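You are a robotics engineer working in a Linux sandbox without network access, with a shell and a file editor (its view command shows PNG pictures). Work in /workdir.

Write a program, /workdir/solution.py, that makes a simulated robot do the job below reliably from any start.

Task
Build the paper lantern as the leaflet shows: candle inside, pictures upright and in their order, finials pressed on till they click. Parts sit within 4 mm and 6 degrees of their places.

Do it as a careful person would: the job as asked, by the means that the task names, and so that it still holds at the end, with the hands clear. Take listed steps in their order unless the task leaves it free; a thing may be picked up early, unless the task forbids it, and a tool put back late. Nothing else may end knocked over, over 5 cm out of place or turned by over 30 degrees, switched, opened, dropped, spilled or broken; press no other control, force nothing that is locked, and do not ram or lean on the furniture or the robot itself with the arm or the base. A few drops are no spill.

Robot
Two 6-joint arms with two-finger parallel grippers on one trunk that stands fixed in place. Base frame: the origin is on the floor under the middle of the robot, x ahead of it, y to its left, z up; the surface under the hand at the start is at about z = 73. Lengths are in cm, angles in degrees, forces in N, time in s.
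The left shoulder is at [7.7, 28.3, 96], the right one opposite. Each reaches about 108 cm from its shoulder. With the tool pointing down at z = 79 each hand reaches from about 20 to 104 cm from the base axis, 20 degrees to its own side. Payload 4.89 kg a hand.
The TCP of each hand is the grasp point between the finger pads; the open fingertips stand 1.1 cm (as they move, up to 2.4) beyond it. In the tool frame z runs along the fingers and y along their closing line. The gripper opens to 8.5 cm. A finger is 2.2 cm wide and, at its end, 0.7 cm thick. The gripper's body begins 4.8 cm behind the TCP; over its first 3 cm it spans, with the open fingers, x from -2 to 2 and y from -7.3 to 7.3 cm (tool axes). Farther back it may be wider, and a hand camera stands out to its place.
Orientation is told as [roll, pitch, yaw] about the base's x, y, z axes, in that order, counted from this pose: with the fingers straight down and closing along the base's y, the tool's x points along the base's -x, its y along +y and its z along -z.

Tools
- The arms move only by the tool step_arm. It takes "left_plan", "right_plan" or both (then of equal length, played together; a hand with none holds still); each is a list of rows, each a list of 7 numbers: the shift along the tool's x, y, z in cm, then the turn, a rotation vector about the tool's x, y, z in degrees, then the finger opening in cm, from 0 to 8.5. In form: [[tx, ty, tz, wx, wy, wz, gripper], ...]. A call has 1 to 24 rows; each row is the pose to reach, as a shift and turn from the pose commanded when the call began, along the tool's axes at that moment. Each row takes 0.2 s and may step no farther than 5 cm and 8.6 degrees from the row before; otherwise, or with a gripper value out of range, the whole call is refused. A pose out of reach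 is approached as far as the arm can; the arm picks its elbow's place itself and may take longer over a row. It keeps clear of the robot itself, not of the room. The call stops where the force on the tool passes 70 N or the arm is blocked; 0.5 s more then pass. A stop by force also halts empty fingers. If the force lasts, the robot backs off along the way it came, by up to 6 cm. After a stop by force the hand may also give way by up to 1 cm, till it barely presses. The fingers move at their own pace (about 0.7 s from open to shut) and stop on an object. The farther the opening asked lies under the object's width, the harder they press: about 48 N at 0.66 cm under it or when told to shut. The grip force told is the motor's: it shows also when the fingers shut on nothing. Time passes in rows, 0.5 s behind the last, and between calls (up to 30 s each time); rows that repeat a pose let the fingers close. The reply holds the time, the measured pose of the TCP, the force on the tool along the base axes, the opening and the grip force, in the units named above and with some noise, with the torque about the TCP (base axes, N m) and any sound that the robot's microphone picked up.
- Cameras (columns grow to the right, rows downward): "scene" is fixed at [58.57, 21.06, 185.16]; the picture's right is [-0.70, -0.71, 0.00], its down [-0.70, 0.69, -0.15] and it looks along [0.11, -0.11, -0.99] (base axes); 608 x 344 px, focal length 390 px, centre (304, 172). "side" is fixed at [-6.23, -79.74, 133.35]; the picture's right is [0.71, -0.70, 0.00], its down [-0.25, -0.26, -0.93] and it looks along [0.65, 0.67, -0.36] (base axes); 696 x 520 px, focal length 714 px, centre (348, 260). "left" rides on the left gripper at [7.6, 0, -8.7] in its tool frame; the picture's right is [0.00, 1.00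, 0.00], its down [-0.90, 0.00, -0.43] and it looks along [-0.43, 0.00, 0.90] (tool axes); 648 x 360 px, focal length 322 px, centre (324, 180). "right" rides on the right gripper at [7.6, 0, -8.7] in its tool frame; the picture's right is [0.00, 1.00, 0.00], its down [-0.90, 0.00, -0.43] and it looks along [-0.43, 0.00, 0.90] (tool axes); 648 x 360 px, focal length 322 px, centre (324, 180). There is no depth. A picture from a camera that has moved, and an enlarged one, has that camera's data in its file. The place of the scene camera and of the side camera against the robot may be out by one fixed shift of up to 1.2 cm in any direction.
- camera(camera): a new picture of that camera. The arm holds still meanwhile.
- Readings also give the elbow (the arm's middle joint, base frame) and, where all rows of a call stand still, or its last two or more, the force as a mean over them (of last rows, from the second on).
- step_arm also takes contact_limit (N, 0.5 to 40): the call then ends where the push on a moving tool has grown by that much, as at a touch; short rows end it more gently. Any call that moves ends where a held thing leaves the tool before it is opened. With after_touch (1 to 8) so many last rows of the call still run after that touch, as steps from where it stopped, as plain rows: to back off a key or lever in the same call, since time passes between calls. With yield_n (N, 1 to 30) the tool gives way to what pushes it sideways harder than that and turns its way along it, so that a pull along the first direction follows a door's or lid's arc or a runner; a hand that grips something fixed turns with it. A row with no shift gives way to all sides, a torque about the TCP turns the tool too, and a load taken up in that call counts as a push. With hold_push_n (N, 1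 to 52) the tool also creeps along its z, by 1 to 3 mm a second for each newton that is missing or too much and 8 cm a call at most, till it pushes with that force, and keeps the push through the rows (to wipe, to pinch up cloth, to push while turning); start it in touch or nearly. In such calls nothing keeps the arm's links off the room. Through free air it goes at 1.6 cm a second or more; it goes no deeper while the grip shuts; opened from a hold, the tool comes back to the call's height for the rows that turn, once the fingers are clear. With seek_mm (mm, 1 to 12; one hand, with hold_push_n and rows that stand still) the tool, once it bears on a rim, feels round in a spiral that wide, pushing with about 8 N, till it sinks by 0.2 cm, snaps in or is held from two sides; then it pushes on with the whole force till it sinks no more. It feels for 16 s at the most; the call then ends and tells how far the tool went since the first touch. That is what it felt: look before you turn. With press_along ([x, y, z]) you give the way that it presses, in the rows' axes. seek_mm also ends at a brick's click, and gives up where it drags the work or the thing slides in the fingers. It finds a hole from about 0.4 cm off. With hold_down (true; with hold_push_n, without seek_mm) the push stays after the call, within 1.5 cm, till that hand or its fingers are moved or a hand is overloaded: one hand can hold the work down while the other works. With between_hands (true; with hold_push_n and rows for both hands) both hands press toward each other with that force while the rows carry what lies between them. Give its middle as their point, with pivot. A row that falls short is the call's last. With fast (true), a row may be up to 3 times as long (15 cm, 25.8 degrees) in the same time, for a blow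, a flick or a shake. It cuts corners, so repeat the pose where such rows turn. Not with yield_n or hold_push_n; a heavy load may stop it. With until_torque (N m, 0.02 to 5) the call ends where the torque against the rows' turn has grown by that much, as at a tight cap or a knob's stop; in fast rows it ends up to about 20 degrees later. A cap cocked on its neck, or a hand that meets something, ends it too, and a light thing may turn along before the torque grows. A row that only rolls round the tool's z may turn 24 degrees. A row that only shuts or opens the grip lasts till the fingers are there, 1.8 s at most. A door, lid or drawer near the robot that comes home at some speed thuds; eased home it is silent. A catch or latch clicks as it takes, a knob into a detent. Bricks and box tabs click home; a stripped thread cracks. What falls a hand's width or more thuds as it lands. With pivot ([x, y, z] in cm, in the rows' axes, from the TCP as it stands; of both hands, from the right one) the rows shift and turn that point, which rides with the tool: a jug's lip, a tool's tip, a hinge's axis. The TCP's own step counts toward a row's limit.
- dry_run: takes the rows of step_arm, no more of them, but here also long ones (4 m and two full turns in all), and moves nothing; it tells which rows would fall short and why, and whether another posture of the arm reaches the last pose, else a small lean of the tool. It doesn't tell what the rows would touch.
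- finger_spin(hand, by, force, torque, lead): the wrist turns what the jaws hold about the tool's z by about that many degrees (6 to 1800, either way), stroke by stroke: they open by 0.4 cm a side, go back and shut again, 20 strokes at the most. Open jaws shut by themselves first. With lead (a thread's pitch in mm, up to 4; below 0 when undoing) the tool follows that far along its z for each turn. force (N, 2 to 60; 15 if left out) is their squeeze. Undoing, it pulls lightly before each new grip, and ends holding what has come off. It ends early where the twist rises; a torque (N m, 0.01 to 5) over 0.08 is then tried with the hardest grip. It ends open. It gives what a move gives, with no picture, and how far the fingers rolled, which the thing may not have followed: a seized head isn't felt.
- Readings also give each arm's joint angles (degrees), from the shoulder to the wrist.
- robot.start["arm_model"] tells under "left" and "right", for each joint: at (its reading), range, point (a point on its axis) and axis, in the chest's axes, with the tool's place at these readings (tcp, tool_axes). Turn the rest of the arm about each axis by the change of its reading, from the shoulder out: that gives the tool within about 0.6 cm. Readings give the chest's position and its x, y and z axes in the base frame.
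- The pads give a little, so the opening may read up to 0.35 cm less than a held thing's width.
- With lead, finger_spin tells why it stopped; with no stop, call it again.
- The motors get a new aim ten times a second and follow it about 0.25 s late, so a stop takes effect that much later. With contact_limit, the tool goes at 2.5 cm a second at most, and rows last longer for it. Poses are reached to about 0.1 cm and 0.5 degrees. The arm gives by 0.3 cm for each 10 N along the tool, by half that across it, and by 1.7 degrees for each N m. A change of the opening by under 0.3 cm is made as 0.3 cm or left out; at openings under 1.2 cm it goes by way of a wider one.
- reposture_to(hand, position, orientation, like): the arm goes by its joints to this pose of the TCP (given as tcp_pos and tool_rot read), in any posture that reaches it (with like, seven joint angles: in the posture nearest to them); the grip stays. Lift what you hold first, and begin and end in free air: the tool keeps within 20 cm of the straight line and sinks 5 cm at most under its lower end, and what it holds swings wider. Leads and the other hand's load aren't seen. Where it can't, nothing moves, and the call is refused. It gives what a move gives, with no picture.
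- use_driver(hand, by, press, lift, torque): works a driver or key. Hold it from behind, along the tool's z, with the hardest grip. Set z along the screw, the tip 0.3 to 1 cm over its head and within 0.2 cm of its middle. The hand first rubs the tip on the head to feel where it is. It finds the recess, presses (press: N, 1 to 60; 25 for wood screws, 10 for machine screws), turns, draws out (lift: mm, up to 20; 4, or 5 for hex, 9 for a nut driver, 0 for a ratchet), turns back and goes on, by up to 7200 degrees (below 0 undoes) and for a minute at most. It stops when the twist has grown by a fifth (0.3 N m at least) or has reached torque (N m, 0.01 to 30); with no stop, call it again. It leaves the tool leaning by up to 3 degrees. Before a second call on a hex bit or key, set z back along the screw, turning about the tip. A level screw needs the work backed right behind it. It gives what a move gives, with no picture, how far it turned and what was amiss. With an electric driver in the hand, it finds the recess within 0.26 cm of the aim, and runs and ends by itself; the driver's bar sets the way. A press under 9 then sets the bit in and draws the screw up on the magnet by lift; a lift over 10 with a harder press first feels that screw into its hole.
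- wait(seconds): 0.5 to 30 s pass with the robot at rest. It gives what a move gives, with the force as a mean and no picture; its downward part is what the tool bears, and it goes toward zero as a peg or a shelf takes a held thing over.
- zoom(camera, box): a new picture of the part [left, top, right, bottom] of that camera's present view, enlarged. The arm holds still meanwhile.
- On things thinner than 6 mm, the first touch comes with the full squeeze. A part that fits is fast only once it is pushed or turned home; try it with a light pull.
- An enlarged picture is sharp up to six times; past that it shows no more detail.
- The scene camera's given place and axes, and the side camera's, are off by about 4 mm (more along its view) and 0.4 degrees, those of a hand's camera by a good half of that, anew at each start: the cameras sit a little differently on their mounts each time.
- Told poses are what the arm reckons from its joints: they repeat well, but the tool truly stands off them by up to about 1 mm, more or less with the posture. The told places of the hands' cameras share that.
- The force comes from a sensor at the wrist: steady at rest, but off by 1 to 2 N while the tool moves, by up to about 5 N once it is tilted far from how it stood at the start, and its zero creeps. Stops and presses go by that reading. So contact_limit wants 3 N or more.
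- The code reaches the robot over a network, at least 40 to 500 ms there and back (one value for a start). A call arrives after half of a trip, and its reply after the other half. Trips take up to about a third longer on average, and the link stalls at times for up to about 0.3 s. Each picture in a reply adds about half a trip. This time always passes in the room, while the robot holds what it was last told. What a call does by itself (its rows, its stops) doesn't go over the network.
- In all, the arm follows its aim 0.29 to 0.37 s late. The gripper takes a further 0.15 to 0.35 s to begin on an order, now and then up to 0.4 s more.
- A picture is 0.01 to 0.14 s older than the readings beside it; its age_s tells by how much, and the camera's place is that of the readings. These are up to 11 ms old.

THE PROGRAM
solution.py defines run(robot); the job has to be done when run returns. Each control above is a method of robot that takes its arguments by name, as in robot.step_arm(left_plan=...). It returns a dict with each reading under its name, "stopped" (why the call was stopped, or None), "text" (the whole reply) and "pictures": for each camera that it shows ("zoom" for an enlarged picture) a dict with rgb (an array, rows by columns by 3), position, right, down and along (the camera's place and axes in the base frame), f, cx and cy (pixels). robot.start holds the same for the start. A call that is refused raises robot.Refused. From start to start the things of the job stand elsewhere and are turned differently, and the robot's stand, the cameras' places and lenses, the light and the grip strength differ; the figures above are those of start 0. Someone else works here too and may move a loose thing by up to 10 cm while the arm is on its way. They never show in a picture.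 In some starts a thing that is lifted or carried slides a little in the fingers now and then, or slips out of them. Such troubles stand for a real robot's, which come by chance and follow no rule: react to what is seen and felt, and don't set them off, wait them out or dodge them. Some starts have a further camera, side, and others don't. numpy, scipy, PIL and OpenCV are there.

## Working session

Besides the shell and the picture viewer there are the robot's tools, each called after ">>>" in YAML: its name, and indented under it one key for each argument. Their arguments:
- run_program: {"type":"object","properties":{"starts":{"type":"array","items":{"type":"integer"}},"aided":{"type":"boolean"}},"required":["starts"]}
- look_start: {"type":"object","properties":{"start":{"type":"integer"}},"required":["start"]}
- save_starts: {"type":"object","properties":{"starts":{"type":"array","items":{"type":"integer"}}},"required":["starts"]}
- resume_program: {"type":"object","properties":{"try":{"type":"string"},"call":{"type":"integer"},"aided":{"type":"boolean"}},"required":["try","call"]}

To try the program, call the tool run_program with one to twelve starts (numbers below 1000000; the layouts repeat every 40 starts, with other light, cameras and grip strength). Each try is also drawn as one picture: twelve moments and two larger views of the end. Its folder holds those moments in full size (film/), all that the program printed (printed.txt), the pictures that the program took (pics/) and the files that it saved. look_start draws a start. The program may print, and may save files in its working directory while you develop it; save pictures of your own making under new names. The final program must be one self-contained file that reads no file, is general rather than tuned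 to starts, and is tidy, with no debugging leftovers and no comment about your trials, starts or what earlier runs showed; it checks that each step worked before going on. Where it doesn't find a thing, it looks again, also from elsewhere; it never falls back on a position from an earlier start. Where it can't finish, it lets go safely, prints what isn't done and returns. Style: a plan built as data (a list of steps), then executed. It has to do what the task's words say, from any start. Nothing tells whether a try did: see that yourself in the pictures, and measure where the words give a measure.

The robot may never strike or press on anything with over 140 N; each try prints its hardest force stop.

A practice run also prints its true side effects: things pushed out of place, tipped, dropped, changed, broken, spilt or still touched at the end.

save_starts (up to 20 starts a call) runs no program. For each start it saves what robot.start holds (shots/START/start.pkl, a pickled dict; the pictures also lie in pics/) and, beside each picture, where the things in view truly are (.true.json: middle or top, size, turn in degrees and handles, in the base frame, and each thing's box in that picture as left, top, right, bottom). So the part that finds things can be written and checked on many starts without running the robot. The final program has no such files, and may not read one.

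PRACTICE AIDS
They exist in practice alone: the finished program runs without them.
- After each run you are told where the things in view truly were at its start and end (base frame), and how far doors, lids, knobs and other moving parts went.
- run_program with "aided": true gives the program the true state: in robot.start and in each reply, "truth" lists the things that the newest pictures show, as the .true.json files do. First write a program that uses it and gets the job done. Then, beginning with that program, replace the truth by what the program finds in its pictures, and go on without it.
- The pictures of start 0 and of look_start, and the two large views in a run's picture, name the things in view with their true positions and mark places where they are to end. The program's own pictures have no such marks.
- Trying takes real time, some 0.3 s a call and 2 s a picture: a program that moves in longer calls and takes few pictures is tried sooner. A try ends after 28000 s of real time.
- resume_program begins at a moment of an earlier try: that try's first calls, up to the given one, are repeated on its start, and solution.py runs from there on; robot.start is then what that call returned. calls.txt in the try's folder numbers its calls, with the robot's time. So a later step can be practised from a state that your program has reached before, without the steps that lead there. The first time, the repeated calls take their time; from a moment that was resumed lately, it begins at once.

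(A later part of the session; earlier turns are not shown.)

```bash
cd /workdir; cat src/d_arms.py
```

```text
# ---------------------------------------------------------------- moving an arm

class Trouble(Exception):
    """Something has not worked."""


class Lost(Trouble):
    """A part is not where it should be: it has been moved, or has left the fingers."""


WIDE_OPEN, ROW_SHIFT, ROW_TURN, CALL_ROWS = 8.5, 4.5, 8.0, 21


class Arm:
    """One arm: what it last told, the pose it was last sent to, what it holds, and its simple moves."""

    def __init__(self, robot, side):
        self.robot, self.side, self.mount, self.jaws = robot, side, np.eye(4), WIDE_OPEN
        self.held = self.hold = self.grip = self.source = None
        self.width, self.snapped = 0.0, False
        self.read(robot.start)
        self.aim = self.T

    def read(self, reply):
        axes = Rotation.from_euler("xyz", reply[self.side + "_tool_rot"], degrees=True).as_matrix()
        self.T = pose(reply[self.side + "_tcp_pos"], axes) @ FINGERS_DOWN
        self.joints = np.delete(reply[self.side + "_joint angles"], 2)
        self.opening = float(np.clip(reply[self.side + "_opening"], 0, WIDE_OPEN))
        self.push = reply[self.side + "_wrist_force"][2]
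        for sound in re.findall(r"\w+", " ".join(re.findall(r"heard:(.*)", reply.get("text", "")))):
            self.snapped = {"snap": True, "click": True, "pop": False}.get(sound, self.snapped)

    def take(self, part, hold):
        """Books the part as held; the pads have centred it between them."""
        self.held, self.hold, self.grip, self.width = part, hold, inverse(self.T) @ part.T, self.opening
        self.grip[1, 3] -= apply(self.grip, hold.T[:3, 3])[1]
        self.source, self.snapped = part.T, False

    def carry_along(self):
        if self.held:
            self.held.T = self.T @ self.grip
            if self.opening < 0.5 * self.width:
                part, self.held = self.held, None
                raise Lost(f"the {part.name} has left the fingers")

    def balls(self, T=None):
        """The arm and its hand as balls, as they stand or with the tool at T."""
        joints = self.joints if T is None else joints_for(self.side, T)
        hand = moved_balls(self.T if T is None else T, hand_balls(round(self.opening, 1)))
        return hand if joints is None else np.vstack([hand, forward(self.side, joints)[1]])

    def play(self, poses, jaws=None, **options):
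        """Goes through the poses; gives why the arm stopped before the last of them, or None."""
        self.jaws = self.jaws if jaws is None else jaws
        for k in range(0, len(poses), CALL_ROWS):
            path = [self.aim] + poses[k:k + CALL_ROWS]
            rows = [[*map(float, difference(self.aim, T)), float(self.jaws)] for T in path[1:]]
            reply = self.robot.step_arm(**{self.side + "_plan": rows}, **options)
            self.read(reply)
            if reply["stopped"]:
                path = sorted((T for A, B in zip(path, path[1:]) for T in between(A, B, 0.04)),
                              key=lambda T: -np.linalg.norm(T[:3, 3] - self.T[:3, 3]))
            shift, angle = apart(path[-1], self.T)
            pushed = "hold_push_n" in options
            self.aim = self.T if pushed or shift > 0.5 or angle > 2 else rigid(path[-1])
            self.carry_along()
            if reply["stopped"] or (shift > 1.5 and not pushed):
                return reply["stopped"] or "fell short"
        return None

    def line(self, T, jaws=None, step=ROW_SHIFT, settle=1, **options):
        return self.play(between(self.aim, T, step) + [T] * settle, jaws, **options)

    def rise(self, height, **options):
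        return self.line(raised(self.aim, height), **options)

    def set_jaws(self, jaws):
        self.play([self.aim] * 2, jaws)

    def follow(self, route, jaws=None):
        """Moves by straight lines in the joints through each posture of the route."""
        poses = [self.aim]
        for a, b in zip(route, route[1:]):
            fine = [forward(self.side, q)[0] for q in np.linspace(a, b, 2 + int(2 * np.abs(b - a).max()))]
            for before, T in zip(fine, fine[1:]):
                shift, angle = apart(poses[-1], T)
                if shift > ROW_SHIFT or angle > ROW_TURN:
                    poses.append(before)
            poses.append(fine[-1])
        stopped = self.play(poses[1:] + poses[-1:], jaws)
        self.aim = self.aim @ nudge(0.2 * difference(self.aim, self.T))
        return stopped


def between(A, B, step=ROW_SHIFT):
    """Poses on the straight way from A to B, without A."""
    six = difference(A, B)
    count = max(1, math.ceil(max(np.linalg.norm(six[:3]) / step, np.linalg.norm(six[3:]) / min(ROW_TURN, 6 * step))))
    return [A @ nudge(six * k / count) for k in range(1, count + 1)]


# ---------------------------------------------------------------- the room to move in

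TRAVEL_MARGIN, ARM_MARGIN = 1.6, 3.5
JOINT_LEVERS = np.array([1.6, 1.6, 1.2, 0.8, 0.7, 0.3])
SAG = {POST: 3.5}
PARKED = {"left": hand_pose((50, 48, 113), 0), "right": hand_pose((50, -48, 113), 0)}


@functools.lru_cache(64)
def padded_hand(opening):
    """The hand's balls, grown by the room that each needs: least at the fingertips."""
    balls = hand_balls(opening).copy()
    balls[:, 3] += np.clip(0.06 * (fingertip(opening) - balls[:, 2]), 0.03, 0.7)
    return balls


class Room:
    """Tells how much room an arm has among some things, and beside the other arm."""

    def __init__(self, side, things, other_arm, load=None):
        self.side, self.solids, self.other_arm, self.load = side, Solids(things), other_arm, load

    def around(self, joints, opening):
        T, links = forward(self.side, joints)
        balls = [moved_balls(T, padded_hand(round(opening, 1))), links + [0, 0, 0, 1.5]]
        balls = np.vstack(balls if self.load is None else balls + [moved_balls(T, self.load)])
        return min(self.solids.gap(balls), ball_gap(balls, self.other_arm) - ARM_MARGIN + TRAVEL_MARGIN)

    def at(self, T, opening):
        joints = joints_for(self.side, T)
        return -9.0 if joints is None else self.around(joints, opening)

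    def passable(self, a, b, opening):
        """Whether the straight way in the joints keeps its margin, or as much of it as its ends have."""
        length = np.abs(b - a) @ JOINT_LEVERS
        first, last = (self.around(q, opening) - 0.15 for q in (a, b))
        done = 0.5
        while done < length:
            gap = self.around(a + (b - a) * done / length, opening)
            if gap < min(TRAVEL_MARGIN, first + 0.1 * done, last + 0.1 * (length - done)):
                return False
            done += max(1.0, gap)
        return True

    def stopovers(self, joints, opening):
        """The posture itself, and clear ones above, behind and beside it."""
        T = forward(self.side, joints)[0]
        back = unit((apply(MIRROR[self.side], SHOULDER) - T[:3, 3]) * (X + Y))
        shifts = [up * Z + flat for up in (5, 10, 16, 24, 0)
                  for flat in (0 * back, 10 * back, 24 * back, 14 * cross(Z, back), -14 * cross(Z, back))]
        found = [joints_for(self.side, pose(shift) @ T) for shift in shifts if shift.any()]
        return [joints] + [q for q in found if q is not None and self.around(q, opening) > TRAVEL_MARGIN]

    def route(self, start, goal, opening):
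        """The shortest clear way by up to two stopovers, as a list of postures, or None."""
        if self.passable(start, goal, opening):
            return [start, goal]
        firsts = [q for q in self.stopovers(start, opening) if self.passable(start, q, opening)]
        lasts = [q for q in self.stopovers(goal, opening) if self.passable(q, goal, opening)]
        routes = [[start, a, b, goal] for a in firsts for b in lasts]
        routes.sort(key=lambda route: np.linalg.norm(np.diff(route, axis=0) * [3, 3, 2, 1, 1, 0.5], axis=1).sum())
        for route in routes[:200]:
            if self.passable(route[1], route[2], opening):
                return [q for k, q in enumerate(route) if k == 0 or q is not route[k - 1]]
        return None

    def detour(self, start, goal, opening):
        """A clear way found by growing ways from both ends at random till they meet, or None."""
        random, trees = np.random.default_rng(0), ([[start]], [[goal]])
        for k in range(1500):
            mine, theirs = trees[k % 2], trees[1 - k % 2]
            way = mine[random.integers(len(mine))]
            q = way[-1] + random.uniform() * (random.normal(size=6) * [9, 12, 16, 20, 14, 25] + 0.3 * (theirs[0][0] - way[-1]))
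            q = np.clip(q, JOINT_RANGE[:, 0] + 3, JOINT_RANGE[:, 1] - 3)
            if self.around(q, opening) > 0.6 * TRAVEL_MARGIN and self.passable(way[-1], q, opening):
                mine.append(way + [q])
                other = min(theirs, key=lambda other: np.abs(other[-1] - q) @ JOINT_LEVERS)
                if self.passable(q, other[-1], opening):
                    return self.shortened((mine[-1] + other[::-1])[::-1 if k % 2 else 1], opening)
        return None

    def shortened(self, route, opening):
        for k in range(len(route) - 1, 1, -1):
            if self.passable(route[0], route[k], opening):
                return route[:1] + self.shortened(route[k:], opening)
        return route[:1] + self.shortened(route[1:], opening) if len(route) > 2 else route


def fixed(name, *solids):
    return Thing(name, Shape(solids), np.eye(4))


class Bench:
    """Both arms and all that is known to stand on the table."""

    def __init__(self, robot):
        self.robot = robot
        self.left, self.right = self.arms = Arm(robot, "left"), Arm(robot, "right")
        self.bounds = [fixed("unseen things", block((56, 200), (-150, 150), (0, 96)), block((95, 200), (-150, 150), (0, 101)))]
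        self.things, self.built = [], []
        self.front = self.back = None

    def named(self, name):
        return [thing for thing in self.things if thing.name == name]

    def besides(self, things):
        return [thing for thing in self.things if thing not in things]

    def other(self, arm):
        return self.right if arm is self.left else self.left

    def loose(self, name):
        return [thing for thing in self.named(name) if thing not in self.built]

    def room(self, arm, without=(), alone=False):
        """The room for this arm with its load; when alone, without it and with the other arm parked."""
        other, load = self.other(arm), None
        if arm.held and not alone:
            balls = arm.held.shape.balls
            load = moved_balls(arm.grip, np.vstack([balls, balls - [0, 0, SAG.get(arm.held.shape, 0), 0]]))
        return Room(arm.side, self.bounds + self.besides([arm.held, *without]),
                    other.balls(PARKED[other.side] if alone else None), load)

    def travel(self, arm, T, jaws=None):
        """Takes the hand to T by a clear way."""
        goal, other = joints_for(arm.side, T), self.other(arm)
        if goal is None:
            raise Trouble(f"the {arm.side} hand does not reach its goal")
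        for _ in range(3):
            if apart(arm.T, T)[0] < 0.4 and apart(arm.T, T)[1] < 1.5:
                return
            room, opening = self.room(arm), max(arm.opening, jaws or 0)
            in_the_way = ball_gap(arm.balls(T), other.balls()) < ARM_MARGIN
            route = None if in_the_way else room.route(arm.joints, goal, opening)
            if route is None and not other.held and T is not PARKED[arm.side] and apart(other.T, PARKED[other.side])[0] > 2:
                self.park(other)
                continue
            route = route or room.detour(arm.joints, goal, opening)
            if route is None:
                break
            arm.follow(route, jaws)
        if apart(arm.T, T)[0] > 1.0:
            raise Trouble(f"the {arm.side} hand has no clear way")

    def park(self, arm):
        self.travel(arm, PARKED[arm.side])

    def picture(self, arm, points=None, margin=0.0):
        """A picture from this hand; given points, enlarged to them and a margin around them."""
        balls = np.vstack([each.balls() for each in self.arms])
        if points is None:
            return Picture(arm, self.robot.camera(camera=arm.side)["pictures"][arm.side], arm.T[:3, 3], balls)
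        seen = apply(inverse(arm.T @ CAMERA @ arm.mount), np.reshape(points, (-1, 3)))
        depth = np.maximum(seen[:, 2:], 2.0)
        uv, pad = VIEW_SIZE / 2 + VIEW_FOCAL * seen[:, :2] / depth, VIEW_FOCAL * margin / depth
        low, high = np.clip((uv - pad).min(0), 0, VIEW_SIZE), np.clip((uv + pad).max(0), 0, VIEW_SIZE)
        half = VIEW_SIZE / 2 * np.clip(((high - low) / VIEW_SIZE).max(), 1 / 6, 1)
        middle = np.clip((low + high) / 2, half, VIEW_SIZE - half)
        reply = self.robot.zoom(camera=arm.side, box=[*map(float, middle - half), *map(float, middle + half)])
        return Picture(arm, reply["pictures"]["zoom"], arm.T[:3, 3], balls)

    def sees(self, arm, points):
        """Whether the points are in this hand's picture where it stands, and not behind the robot."""
        camera = arm.T @ CAMERA
        seen = apply(inverse(camera), points)
        inside = np.all(VIEW_FOCAL * np.abs(seen[:, :2]) < (VIEW_SIZE / 2 - 8) * seen[:, 2:])
        return inside and balls_hide(np.vstack([each.balls() for each in self.arms]), points, camera[:3, 3]).mean() < 0.3

    def viewpoints(self, arm, points, elevations, distances, merit, keep_off=None):
        """Clear poses of the hand from which its camera sees the points, the best by merit(sight) first."""
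        points = np.reshape(points, (-1, 3))
        middle, room, solids, found = points.mean(0), self.room(arm), Solids(self.things), []
        other_arm = self.other(arm).balls()
        if keep_off is not None:
            room.other_arm = np.vstack([room.other_arm, keep_off])
        for heading, elevation, distance, camera_up in itertools.product(range(0, 360, 15), elevations, distances, (0, 1)):
            T = view_pose(middle, heading, elevation, distance, camera_up)
            joints = joints_for(arm.side, T)
            if joints is not None and room.around(joints, WIDE_OPEN) > TRAVEL_MARGIN + 1:
                eye = (T @ CAMERA)[:3, 3]
                fronts = points + 1.5 * unit(eye - points)
                hidden = np.mean(solids.hide(fronts, eye) | balls_hide(other_arm, fronts, eye))
                effort = np.abs(joints - arm.joints).sum() / 1500 + distance / 100 + strain(joints) / 5
                found.append((merit(unit(middle - eye)) - 2 * hidden - effort, T))
        return [T for _, T in sorted(found, key=lambda pair: -pair[0])]

    def look_at(self, arm, points, elevations=(50, 65, 80), distances=(28, 36, 46), merit=lambda sight: 0, keep_off=None):
        """Takes the hand to where its camera sees the points well; tells whether it got there."""
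        for T in self.viewpoints(arm, points, elevations, distances, merit, keep_off)[:6]:
            route = self.room(arm).route(arm.joints, joints_for(arm.side, T), WIDE_OPEN)
            if route is not None and arm.follow(route, WIDE_OPEN) is None:
                return True
        return False


def view_pose(point, heading, elevation, distance, camera_up):
    """The hand's pose that shows the point a little above the middle of the picture, clear of the fingers."""
    aim = math.degrees(math.asin(CAMERA_SINE)) - 10
    H = hand_pose((0, 0, 0), heading + 180, elevation - 90 - aim) if camera_up else \
        hand_pose((0, 0, 0), heading, 90 - elevation - aim)
    sight = direction(heading) * math.cos(math.radians(elevation)) - Z * math.sin(math.radians(elevation))
    return pose(point - distance * sight - (H @ CAMERA)[:3, 3]) @ H


def strain(joints):
    """Zero for an easy posture; it grows towards one as a joint comes near its end."""
    spare = np.minimum(joints - JOINT_RANGE[:, 0], JOINT_RANGE[:, 1] - joints)
    return float(np.sum(np.maximum(1 - spare / 18, 0) ** 2))
```

```bash
cd /workdir; cat src/e_survey.py src/f_holds.py
```

```text
# ---------------------------------------------------------------- finding the parts

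WORK_AREA = (56, 110, -62, 85)
PICTURES = {"plum": (0.7, -0.5, -0.1), "orchid": (-0.6, 0.6, 0.0), "chrysanthemum": (0.5, 0.4, -0.9),
            "bamboo": (-0.5, -0.1, 0.8)}
FLAT_SPREAD, FLAT_SEARCH = (1, 1, 0.2, 0, 0, 3), (0.7, 0.7, 0, 0, 0, 3)


def on_table(x=0.0, y=0.0, height=0.0, yaw=0.0):
    return upright((x, y, TABLE + height), yaw)


def resting(shape, tipped):
    """The pose in which the shape rests with its middle over the origin, after it is tipped so."""
    T = pose(-apply(tipped, shape.middle) * (X + Y)) @ tipped
    return raised(T, -min(apply(T, outline(solid))[:, 2].min() for solid in shape.solids))


UPRIGHT, ON_ITS_SIDE = np.eye(4), turn(Y, 90)
RESTS = {shape: [resting(shape, tipped) for tipped in ways] for shape, ways in (
    (HOLDER, [UPRIGHT]), (CANDLE, [UPRIGHT, ON_ITS_SIDE]), (LID, [UPRIGHT]), (FINIAL, [ON_ITS_SIDE, UPRIGHT]),
    (POST, [ON_ITS_SIDE]), (FRAME, [UPRIGHT]), (PANEL, [UPRIGHT]),
    (STRIP, [UPRIGHT, turn(X, 90), turn(Y, 90), turn(Y, -90)]))}
LARGE = {
    "plinth": ([Thing("plinth", PLINTH, on_table())], np.arange(-45, 45, 3)),
    "stand": ([Thing("stand", STAND, on_table())] + [Thing("post", POST, on_table(0, y, 0.5)) for y in (-9, -3, 3, 9)],
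              np.arange(-16, 17, 2)),
    "rack": ([Thing("rack", RACK, on_table())]
             + [Thing(name, shape, on_table(x, y, TRAY_FLOOR, 90)) for x in (0, 4, 8, 12)
                for name, shape, y in (("panel", PANEL, 0), ("strip", STRIP, -12.8))], np.arange(-24, 25, 2)),
    "frame": ([Thing("frame", FRAME, on_table(height=1.4))], np.arange(-45, 45, 3)),
}


def overview(bench, round_number):
    """Pictures of the whole table; each round takes them from other places."""
    x, sideways, height, lean = ((58, 0, 115, 12), (66, 10, 118, 0), (56, -9, 112, 20))[round_number]
    pictures = []
    for arm, places in ((bench.right, (-6, -30)), (bench.left, (16, 38, 60))):
        bench.park(bench.other(arm))
        for y in places:
            bench.travel(arm, hand_pose((x, y + sideways, height), 0, lean), WIDE_OPEN)
            pictures.append(bench.picture(arm))
    return pictures


def find_large(bench, pictures, name, area):
    """Finds a large thing, with what stands in it, in the overview; takes more pictures if need be."""
    things, yaws = LARGE[name]
    for round_number in range(3):
        if len(pictures) <= 5 * round_number:
            pictures += overview(bench, round_number)
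        bodies = [(merit, Body(placed(things, place), place @ on_table(), FLAT_SPREAD, FLAT_SEARCH))
                  for place, merit in likely_places(pictures, things, bench.things, area, yaws, 0.35, 2) if merit > 0.12]
        for _, body in bodies:
            fit(pictures, [body], bench.things)
        for _, body in sorted(bodies, key=lambda pair: -pair[0] - pair[1].agreement):
            if body.agreement > 0.4:
                body.accept()
                bench.things += body.things
                return body.things[0]
    raise Trouble(f"the {name} was not found")


def tune_cameras(bench, plinth):
    """Looks at the plinth from all round with each hand, to learn how the cameras sit."""
    for _ in range(2):
        pictures = []
        for arm in (bench.left, bench.right):
            bench.park(bench.other(arm))
            out = unit((plinth.middle() - apply(MIRROR[arm.side], SHOULDER)) * (X + Y))
            for angle, elevation in ((0, 50), (75, 80), (150, 80), (-75, 80), (-40, 55)):
                sight = apply(turn(Z, angle), out)
                heading = math.degrees(math.atan2(sight[1], sight[0]))
                poses = [view_pose(plinth.middle(), heading, elevation + tip, distance, 0)
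                         for tip in (0, 15, 30) for distance in (42, 48)]
                clear = [T for T in poses if bench.room(arm).at(T, WIDE_OPEN) > TRAVEL_MARGIN]
                if clear:
                    bench.travel(arm, clear[0])
                    pictures.append(bench.picture(arm, plinth.corners(), 1.0))
        settle_on(pictures[-2:], bench, plinth)
        misses = calibrate(pictures, plinth, bench.besides([plinth]))
        if len(misses) >= 6 and max(misses) < 0.1:
            return
    raise Trouble("the views of the plinth do not agree")


def settle_on(pictures, bench, thing, reach=1.2):
    """Corrects the place of a thing that stands flat; tells whether the pictures show it there."""
    body = Body([thing], pose(thing.middle()), FLAT_SPREAD, (reach, reach, 0, 0, 0, 4))
    fit(pictures, [body], bench.besides([thing]))
    if body.agreement > 0.5:
        body.accept()
    return body.agreement > 0.5


def find_bin(bench, pictures):
    """Marks the largest pink thing, a bin with its contents, as something to keep clear of."""
    xs, ys = np.arange(50, 115, 0.5), np.arange(-70, 110, 0.5)
    grid = np.stack(np.meshgrid(xs, ys, [TABLE + 1], indexing="ij"), -1)[:, :, 0]
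    votes = np.zeros((2, len(xs), len(ys)))
    for picture in pictures:
        uv = np.clip(picture.pixels(grid), -9, 9999).astype(np.float32)
        free = cv2.remap(picture.free(bench.things), uv[..., 0], uv[..., 1], cv2.INTER_NEAREST) > 0
        red, green, blue = np.moveaxis(cv2.GaussianBlur(picture.colours(grid), (0, 0), 1) + 4, -1, 0)
        tint = red * blue / green ** 2
        plain = tint[free & (grid[..., 0] > 72) & (grid[..., 0] < 92)]
        if len(plain):
            votes += [free & (tint > 1.35 * np.median(plain)), free]
    pink = cv2.morphologyEx((votes[0] > 0.6 * votes[1]).astype(np.uint8), cv2.MORPH_OPEN, np.ones((3, 3)))
    count, labels, stats, _ = cv2.connectedComponentsWithStats(pink)
    if count > 1 and stats[1:, cv2.CC_STAT_AREA].max() > 400:
        points = grid[labels == 1 + stats[1:, cv2.CC_STAT_AREA].argmax()]
        (x, y), (far_x, far_y) = points[:, :2].min(0) - 0.5, points[:, :2].max(0) + 0.5
        bench.things.append(fixed("bin", block((x, far_x), (y, far_y + 10), (TABLE, TABLE + 8.8)),
                                  block((x + 3, far_x - 3), (y + 2, far_y + 10), (TABLE, TABLE + 12))))


def table_edge(pictures, y, nearest):
    """The x of the table's front edge about y; nearest is the x of the nearest thing that stands on it."""
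    xs, ys = np.arange(nearest + 1, nearest - 10, -0.2), np.arange(y - 15, y + 15, 0.5)
    grid = np.stack(np.meshgrid(xs, ys, [TABLE], indexing="ij"), -1)[:, :, 0]
    slopes = [np.ma.masked_where(~picture.covers(grid), np.linalg.norm(
        gaussian_filter1d(np.log(picture.colours(grid) + 20), 1.0, axis=0, order=1), axis=2)) for picture in pictures]
    steps = np.ma.median(np.ma.hstack(slopes), axis=1).filled(0)
    return xs[np.argmax(steps > 0.7 * steps.max())] if steps.max() > 0.06 else nearest - 1


def name_panels(bench):
    """Tells the four pictures apart by the colour of their paper."""
    panels, colours = bench.named("panel"), []
    tops = np.array([apply(panel.T, (x, 0, PANEL_HEIGHT - 1.5)) for panel in panels for x in (-4, 4)])
    bench.park(bench.left)
    bench.look_at(bench.right, tops, (50, 58), merit=lambda sight: 2 * abs(sight @ panels[0].T[:3, 1]))
    picture = bench.picture(bench.right, tops, 4.0)
    for panel in panels:
        face = 0.3 * np.sign((picture.eye() - panel.middle()) @ panel.T[:3, 1])
        points = apply(panel.T, list(itertools.product(np.linspace(-3.6, 3.6, 12), [face], np.linspace(6, 12.2, 14))))
        points = points[picture.covers(points) & ~Solids(bench.besides([panel])).hide(points, picture.eye(), 0.25)]
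        if len(points) < 10:
            raise Trouble("a panel's picture is hidden")
        colours.append(np.log(np.median(picture.colours(points[None])[0], axis=0) + 4))
    tints = np.array(colours) - np.mean(colours, axis=0)
    tints = unit(tints - tints.mean(1, keepdims=True))
    names = max(itertools.permutations(PICTURES), key=lambda names: np.sum(tints * [PICTURES[name] for name in names]))
    for panel, name in zip(panels, names):
        panel.name = name + " panel"


def floor_under(bench, point):
    """The height of the table or tray under the point."""
    trays = Solids(bench.named("stand") + bench.named("rack"))
    return TABLE + TRAY_FLOOR * (trays.gap(np.array([[point[0], point[1], TABLE + 0.1, 0]])) < 0)


def set_down(bench, thing):
    """Puts the thing at the height at which it rests on the table or tray."""
    lowest = min(apply(thing.T, outline(solid))[:, 2].min() for solid in thing.shape.solids)
    thing.T = raised(thing.T, floor_under(bench, thing.middle()) - lowest)


def headings(shape, rest):
    """The turns about the vertical that make a difference to the look of a resting part."""
    if lies(rest):
        return np.arange(0, 360, 30 if shape is FINIAL else 12 if shape in (CANDLE, HOLDER, LID) else 4)
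    return np.arange(-45, 45, 3) if shape is FRAME else np.arange(0, 180, 4) if shape in (PANEL, STRIP) else np.zeros(1)


def best_turned(picture, part, others, angles, spread, search):
    """Fits the part from each of these turns about the vertical; gives the best confirmed body."""
    frame = pose(part.middle())
    bodies = [Body(placed([part], frame @ turn(Z, angle) @ inverse(frame)), frame, spread, search) for angle in angles]
    for body in bodies:
        fit([picture], [body], others)
    return max(bodies, key=lambda body: (body.agreement - 0.75) * min(body.in_view, 130) / 130)


def confirm(bench, arm, guess, yaws):
    """Checks a guess of a loose part on an enlarged picture; gives the pose found, or None."""
    set_down(bench, guess)
    if not (bench.sees(arm, guess.corners()) or bench.look_at(arm, guess.corners())):
        return None
    twist = 0 if len(yaws) == 1 else min(yaws[1] - yaws[0], 20)
    angles = range(0, 360, 30 if guess.shape is FINIAL else 180) if twist else (0,)
    best = best_turned(bench.picture(arm, guess.corners(), 2.0), guess, bench.things, angles,
                       (1, 1, 0.1, 0, 0, twist), (0.9, 0.9, 0, 0, 0, twist))
    return rigid(best.placed()[0].T) if best.agreement > 0.68 and (best.agreement - 0.6) * best.in_view > 11 else None


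def pick_out(bench, arm, pictures, wanted, area, rest_count):
    """Books those of the wanted parts that the newest pictures show in the area, and strikes them off."""
    for shape in dict.fromkeys(part.shape for part in wanted):
        for rest in RESTS[shape][:rest_count]:
            alike, yaws = [part for part in wanted if part.shape is shape], headings(shape, rest)
            model = [Thing("sought", shape, on_table(height=TRAY_FLOOR / 2) @ rest)]
            for place, merit in likely_places(pictures[-2:], model, bench.things, area, yaws, 0.2, len(alike) + 3) if alike else ():
                guess = placed(model, place)[0]
                room = Solids(bench.things).gap(np.array([[*guess.middle()[:2], TABLE + 1.6, 0]]))
                T = confirm(bench, arm, guess, yaws) if alike and merit > 0.12 and room > 0.5 else None
                if T is not None:
                    alike[-1].T = T
                    bench.things.append(alike[-1])
                    wanted.remove(alike.pop())


def pick_out_tumbled(bench, arm, pictures, wanted, area):
    """Like pick_out, for parts that have come to rest on or against other things."""
    ys = (area[2] - 10, area[3] + 10)
    clutter = [fixed("table's edge", block((bench.front - 2, bench.front + 0.6), ys, (TABLE, TABLE + 0.8))),
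               fixed("leaflet", block((bench.back - 2, bench.back + 9), ys, (TABLE, TABLE + 9)))]
    for part in list(wanted):
        guesses = [Thing(part.name, part.shape, T) for T in likely_poses(
            pictures[-4:], part.shape, bench.things + clutter, RESTS[part.shape],
            (area[0], area[2], TABLE), (area[1], area[3], TABLE + 23))]
        bodies = [Body([guess], pose(guess.middle()), (1, 1, 1, 6, 6, 6), (0.4, 0.4, 0.4, 3, 3, 3)) for guess in guesses]
        for body in bodies:
            fit(pictures[-4:], [body], bench.things)
        body, close_ups = max(bodies, key=lambda body: (body.agreement - 0.5) * body.in_view), []
        body.accept()
        guess = body.things[0]

        def novelty(sight):
            return -4 * max([sight @ unit(guess.middle() - picture.eye()) for picture in close_ups], default=0)

        while body.agreement > 0.7 and len(close_ups) < 2 and bench.look_at(arm, guess.corners(), merit=novelty):
            close_ups.append(bench.picture(arm, guess.corners(), 2.0))
            fit(close_ups + pictures[-4:], [body], bench.things)
        if len(close_ups) == 2 and body.agreement > 0.72:
            part.T = rigid(body.placed()[0].T)
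            if part.shape in (FRAME, STRIP) and part.T[2, 2] < 0:
                part.T = part.T @ pose(2 * part.shape.middle) @ turn(X, 180)
            bench.things.append(part)
            wanted.remove(part)


SEARCH_VIEWS = ((0, 0, 0, 75, 44), (-12, 0, 0, 72, 38), (0, 12, -30, 70, 40), (0, -14, 30, 70, 40), (6, 0, 0, 52, 40),
                (-10, -20, 0, 70, 40), (-10, 20, 0, 70, 40), (0, -32, 0, 70, 46), (0, 30, 0, 70, 46))


def find_loose(bench, wanted, centre, reach):
    """Finds loose parts within reach (along x and y) of the centre, looking from other places while some are missing."""
    wanted, pictures = list(wanted), []
    for count, (ahead, aside, heading, elevation, distance) in enumerate(SEARCH_VIEWS):
        middle = np.array([max(centre[0] + ahead, bench.front + 4), centre[1] + aside, TABLE])
        for arm in nearer_first(bench, middle[1]):
            poses = [view_pose(middle, heading, elevation - tip, distance + more, 0) for tip in (0, 12) for more in (0, 8)]
            poses = [T for T in poses if bench.room(arm, alone=True).at(T, WIDE_OPEN) > TRAVEL_MARGIN]
            if poses:
                bench.park(bench.other(arm))
                bench.travel(arm, poses[0], WIDE_OPEN)
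                pictures.append(bench.picture(arm))
                more = 3 * count
                area = (max(centre[0] - reach[0] - more, bench.front - 1), min(centre[0] + reach[0] + more, bench.back + 4),
                        centre[1] - reach[1] - 2 * more, centre[1] + reach[1] + 2 * more)
                pick_out(bench, arm, pictures, wanted, area, 9 if count or len(wanted) == 1 else 1)
                if count and count % 2 == 0:
                    pick_out_tumbled(bench, arm, pictures, wanted, area)
                break
        if not wanted:
            return
    raise Trouble("not found: " + ", ".join(part.name for part in wanted))


def nearer_first(bench, y):
    return sorted(bench.arms, key=lambda arm: -MIRROR[arm.side][1, 1] * y)


def find_again(bench, part, last_rest):
    """Finds a part that has been moved or dropped; till then the hands keep above where it may be."""
    x, y, _ = part.middle()
    tall = min(part.shape.corners[:, 2].max(), 9)
    part.T = last_rest
    bench.bounds.append(fixed("unknown place", block((x - 14, x + 14), (y - 14, y + 14), (0, TABLE + tall))))
    try:
        arm = next((arm for arm in nearer_first(bench, part.T[1, 3]) if bench.look_at(arm, part.corners())), None)
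        if arm is None or not look_again(bench, arm, part, 1.5, 0.72, either_way=True):
            bench.things.remove(part)
            find_loose(bench, [part], (x, y), (13, 13))
    finally:
        bench.bounds.pop()


def take_stock(bench):
    """Makes sure of the places of the small parts that lie about."""
    for part in bench.besides(bench.built):
        arm = nearer_first(bench, part.T[1, 3])[0]
        if part.shape in (HOLDER, CANDLE, LID, FINIAL) and not (
                bench.sees(arm, part.corners()) and look_again(bench, arm, part, enough=0.72)):
            find_again(bench, part, part.T)


def find_lantern(bench, arm):
    """Finds what is built so far after it has been moved; tells whether it did."""
    plinth, pictures = bench.built[0], []
    x, y, _ = plinth.T[:3, 3]
    for elevations in ((55, 65), (40, 48), (72, 80)):
        if bench.look_at(arm, plinth.corners(), elevations, (46, 54)):
            pictures.append(bench.picture(arm))
            around = bench.besides(bench.built)
            model = placed(lantern_body(bench, 0).things, pose((-x, -y, 0)))
            for place, _ in likely_places(pictures, model, around, (x - 12, x + 12, y - 12, y + 12), np.arange(-45, 45, 3), 0.3, 2):
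                motion = place @ pose((-x, -y, 0))
                body = Body(placed(model, place), motion @ plinth.T, FLAT_SPREAD, FLAT_SEARCH)
                fit([bench.picture(arm, np.vstack([thing.corners() for thing in body.things]), 1.5)], [body], around)
                if body.agreement > 0.6:
                    for thing in bench.built:
                        thing.T = rigid(body.motion() @ motion @ thing.T)
                    return True
    return False


def survey(bench):
    """Finds all parts and what stands round them."""
    pictures = []
    plinth = find_large(bench, pictures, "plinth", (60, 105, -35, 45))
    tune_cameras(bench, plinth)
    y = plinth.T[1, 3]
    stand = find_large(bench, pictures, "stand", (75, 112, y + 10, y + 60))
    rack = find_large(bench, pictures, "rack", (56, 90, y - 55, y - 8))
    x, y, _ = rack.middle()
    find_large(bench, pictures, "frame", (x - 12, x + 24, y - 22, y + 16))
    find_bin(bench, pictures)
    bench.front = table_edge(pictures, plinth.T[1, 3], min(stand.corners()[:, 0].min(), rack.corners()[:, 0].min()))
    bench.back = stand.T[0, 3] + 5
    leaflet = block((bench.back + 1, 200), (-150, 150), (0, 101))
    bench.bounds = [fixed("table", block((bench.front - 1, 200), (-150, 150), (0, TABLE + 9)), leaflet)]
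    small = [("lid", LID), ("holder", HOLDER), ("candle", CANDLE)] + 4 * [("finial", FINIAL)]
    find_loose(bench, [Thing(name, shape, None) for name, shape in small],
               ((bench.front + bench.back) / 2 - 0.5, stand.T[1, 3] - 4), ((bench.back - bench.front) / 2 - 1, 28))
    bench.bounds = [fixed("table", block((bench.front - 1, 200), (-150, 150), (0, TABLE)), leaflet)]
    name_panels(bench)


# ---------------------------------------------------------------- choosing a grip

PAD_HALF, STAND_OFF = 1.1, 6.5


class Hold:
    """A way to grip a part: the tool's pose in the part's frame, set by where the fingertips end."""

    def __init__(self, tips, width, opening, cost=0.0):
        self.T, self.width, self.opening, self.cost = tips @ pose(-fingertip(width) * Z), width, opening, cost

    def backed_off(self, T, distance=STAND_OFF):
        """Where the open hand stands before it takes this hold at T, or after it lets go."""
        upward = abs(T[2, 2]) > 0.8 and self.width < 1
        return raised(T, distance) if upward else T @ pose(-distance * Z)


def tips_at(point, yaw, lean, beyond):
    return hand_pose(point, yaw, lean) @ pose(beyond * Z)


def sine(degrees):
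    return abs(math.sin(math.radians(degrees)))


def round_holds(height, lowest, width, opening, leans):
    """Holds from all round at this height, with the fingers no lower than lowest."""
    return [Hold(tips_at(height * Z, yaw, lean, (height - lowest - PAD_HALF * sine(lean)) / sine(90 - lean)),
                 width, opening, abs(lean - 12) / 60) for yaw in range(0, 360, 20) for lean in leans]


def pane_holds(height, kinds):
    """Holds on the faces from the top edge; a kind is a depth, an opening and a cost."""
    return [Hold(tips_at((x, 0, height - 0.3), yaw, lean, depth), 0.5, opening, cost + abs(lean) / 50 + abs(x) / 6)
            for x in (0, -1.2, 1.2, -2.4, 2.4) for yaw in (0, 180) for lean in (0, -12, 12, -24, 24, -34, 34)
            for depth, opening, cost in kinds]


def finial_holds():
    """Slanting holds that stay clear of the table under a lying finial, and of the frame under a standing one."""
    return [Hold(hand_pose(direction(yaw) * np.sign(lean) * (FINIAL_RADIUS - 0.15 - PAD_HALF * sine(90 - lean))
                           + (0.3 + PAD_HALF * sine(lean)) * Z, yaw, lean), 1.8, opening, cost + (4 - opening) / 2)
            for yaw in (0, 180) for opening in (4.0, 2.9)
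            for lean, cost in ((-72, 0), (-60, 0.1), (-48, 0.6), (72, 0.4), (60, 0.4), (48, 0.8))]


HOLDS = {
    HOLDER: round_holds(1.7, 0.95, 5.0, 7.0, (0, 12, 24)),
    CANDLE: round_holds(4.8, 3.0, 3.8, 6.0, (0, 15, 30, 42, 55)),
    LID: round_holds(2.7, 1.4, 1.8, 4.0, (0, 15, 30)),
    POST: [Hold(tips_at(height * Z, yaw, lean, 1.7), 1.8, 3.6, abs(height - 11.5) / 8 + abs(lean - 45) / 60)
           for yaw in (0, 90, 180, 270) for height in (11.5, 14, 16.5) for lean in (45, 55, 68)]
    + [Hold(tips_at(height * Z, yaw, lean, (0.75 - PAD_HALF * sine(90 - lean)) / sine(lean)), 1.8, 4.2, 3 + abs(height - 11) / 4)
       for yaw in (0, 90, 180, 270) for height in (11, 14) for lean in (55, 70, -55, -70)],
    PANEL: pane_holds(PANEL_HEIGHT, [(2.5, 2.2, 0), (1.5, 2.2, 1.5)]),
    STRIP: pane_holds(STRIP_HEIGHT, [(2.4, 2.2, 0), (2.2, 1.4, 0.3), (1.25, 2.2, 2.5)]),
    FRAME: [Hold(turn(Z, side) @ tips_at((0, 5.42, 0.5), yaw, lean, (depth - PAD_HALF * sine(lean)) / sine(90 - lean)),
                 4.15, 6.0, abs(lean) / 20 + 3 * (1.2 - depth))
            for side in (0, 90, 180, 270) for yaw in (0, 180) for lean in (0, -12, 12) for depth in (1.2, 0.4)],
    FINIAL: finial_holds(),
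}
LAYING_HOLDS = {
    FINIAL: [Hold(pose((0, 0, 1.1)) @ turn(Y, -90) @ tips_at((0, 0, 0), yaw, lean, depth) @ pose(aside * X),
                  FINIAL_LENGTH if yaw % 180 else 1.8, 4.0, 2 * sine(2 * yaw) + sine(yaw) + abs(lean) / 30 + abs(aside) - depth)
             for yaw in range(0, 360, 15) if not 0 < sine(yaw) < 0.3
             for lean, depth, aside in ((0, 0.7, 0), (0, 0.3, 0), (-15, 0.45, 0), (15, 0.45, 0), (0, 0.5, -0.7), (0, 0.5, 0.7))],
    STRIP: [Hold(pose(STRIP.middle) @ turn(X, face) @ hand_pose((x, 0, PAD_HALF * sine(lean) - 0.17), yaw, lean),
                 STRIP_HEIGHT, 4.6, abs(x) / 3 + abs(lean) / 60)
            for face in (90, -90) for yaw in (0, 180) for lean in (0, 35, -35, 48, -48) for x in (0, -2.5, 2.5)],
}


def lift_for(bench, part, *without):
    """How far the part has to rise till it is free of what it stands in."""
    solids = Solids(bench.besides([part, *without]))
    balls = moved_balls(part.T, part.shape.balls)
    return SAG.get(part.shape, 0) + next((height for height in range(4, 24) if solids.gap(balls + [0, 0, height, 0]) > 1), 4)


def visit_cost(room, hold, T, lift):
    """What it costs to stand at T with this hold, rise by lift and come or go open; None if there is no room."""
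    joints = joints_for(room.side, T)
    if joints is None or any(room.around(joints, opening) < 0 for opening in np.linspace(hold.opening, hold.width, 3)):
        return None
    way = [(hold.backed_off(T, distance), hold.opening) for distance in (STAND_OFF, 4, 2, 1)]
    way += [(raised(T, height), hold.width) for height in np.linspace(lift, 1, math.ceil(lift / 2.5))]
    gaps = []
    for at, opening in way:
        gaps.append(room.at(at, opening))
        if gaps[-1] < 0:
            return None
    return (1.5 * max(1 - min(gaps), 0) + strain(joints) + strain(joints_for(room.side, raised(T, lift)))
            + abs(joints[5]) / 400)


Move = collections.namedtuple("Move", "cost arm hold turn")


def choose_move(bench, part, homes, rise, holds, arms):
    """The best arm, hold and one of the homes (poses by their turn) for bringing the part there, or None."""
    picks, moves, lift = [], [], lift_for(bench, part)
    for arm in arms:
        room = bench.room(arm, [part], alone=True)
        for hold in holds:
            cost = visit_cost(room, hold, part.T @ hold.T, lift)
            if cost is not None:
                picks.append((cost + hold.cost + 0.8 * (arm is not arms[0]), arm, hold, room))
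    for cost, arm, hold, room in sorted(picks, key=lambda pick: pick[0]):
        if moves and cost > min(move.cost for move in moves) - 0.3:
            break
        start = joints_for(arm.side, part.T @ hold.T)
        for key, home in homes.items():
            more = visit_cost(room, hold, home @ hold.T, rise)
            if more is not None:
                effort = np.abs(joints_for(arm.side, home @ hold.T) - start).sum() / 600
                moves.append(Move(cost + more + effort, arm, hold, key))
    return min(moves, key=lambda move: move.cost, default=None)
```

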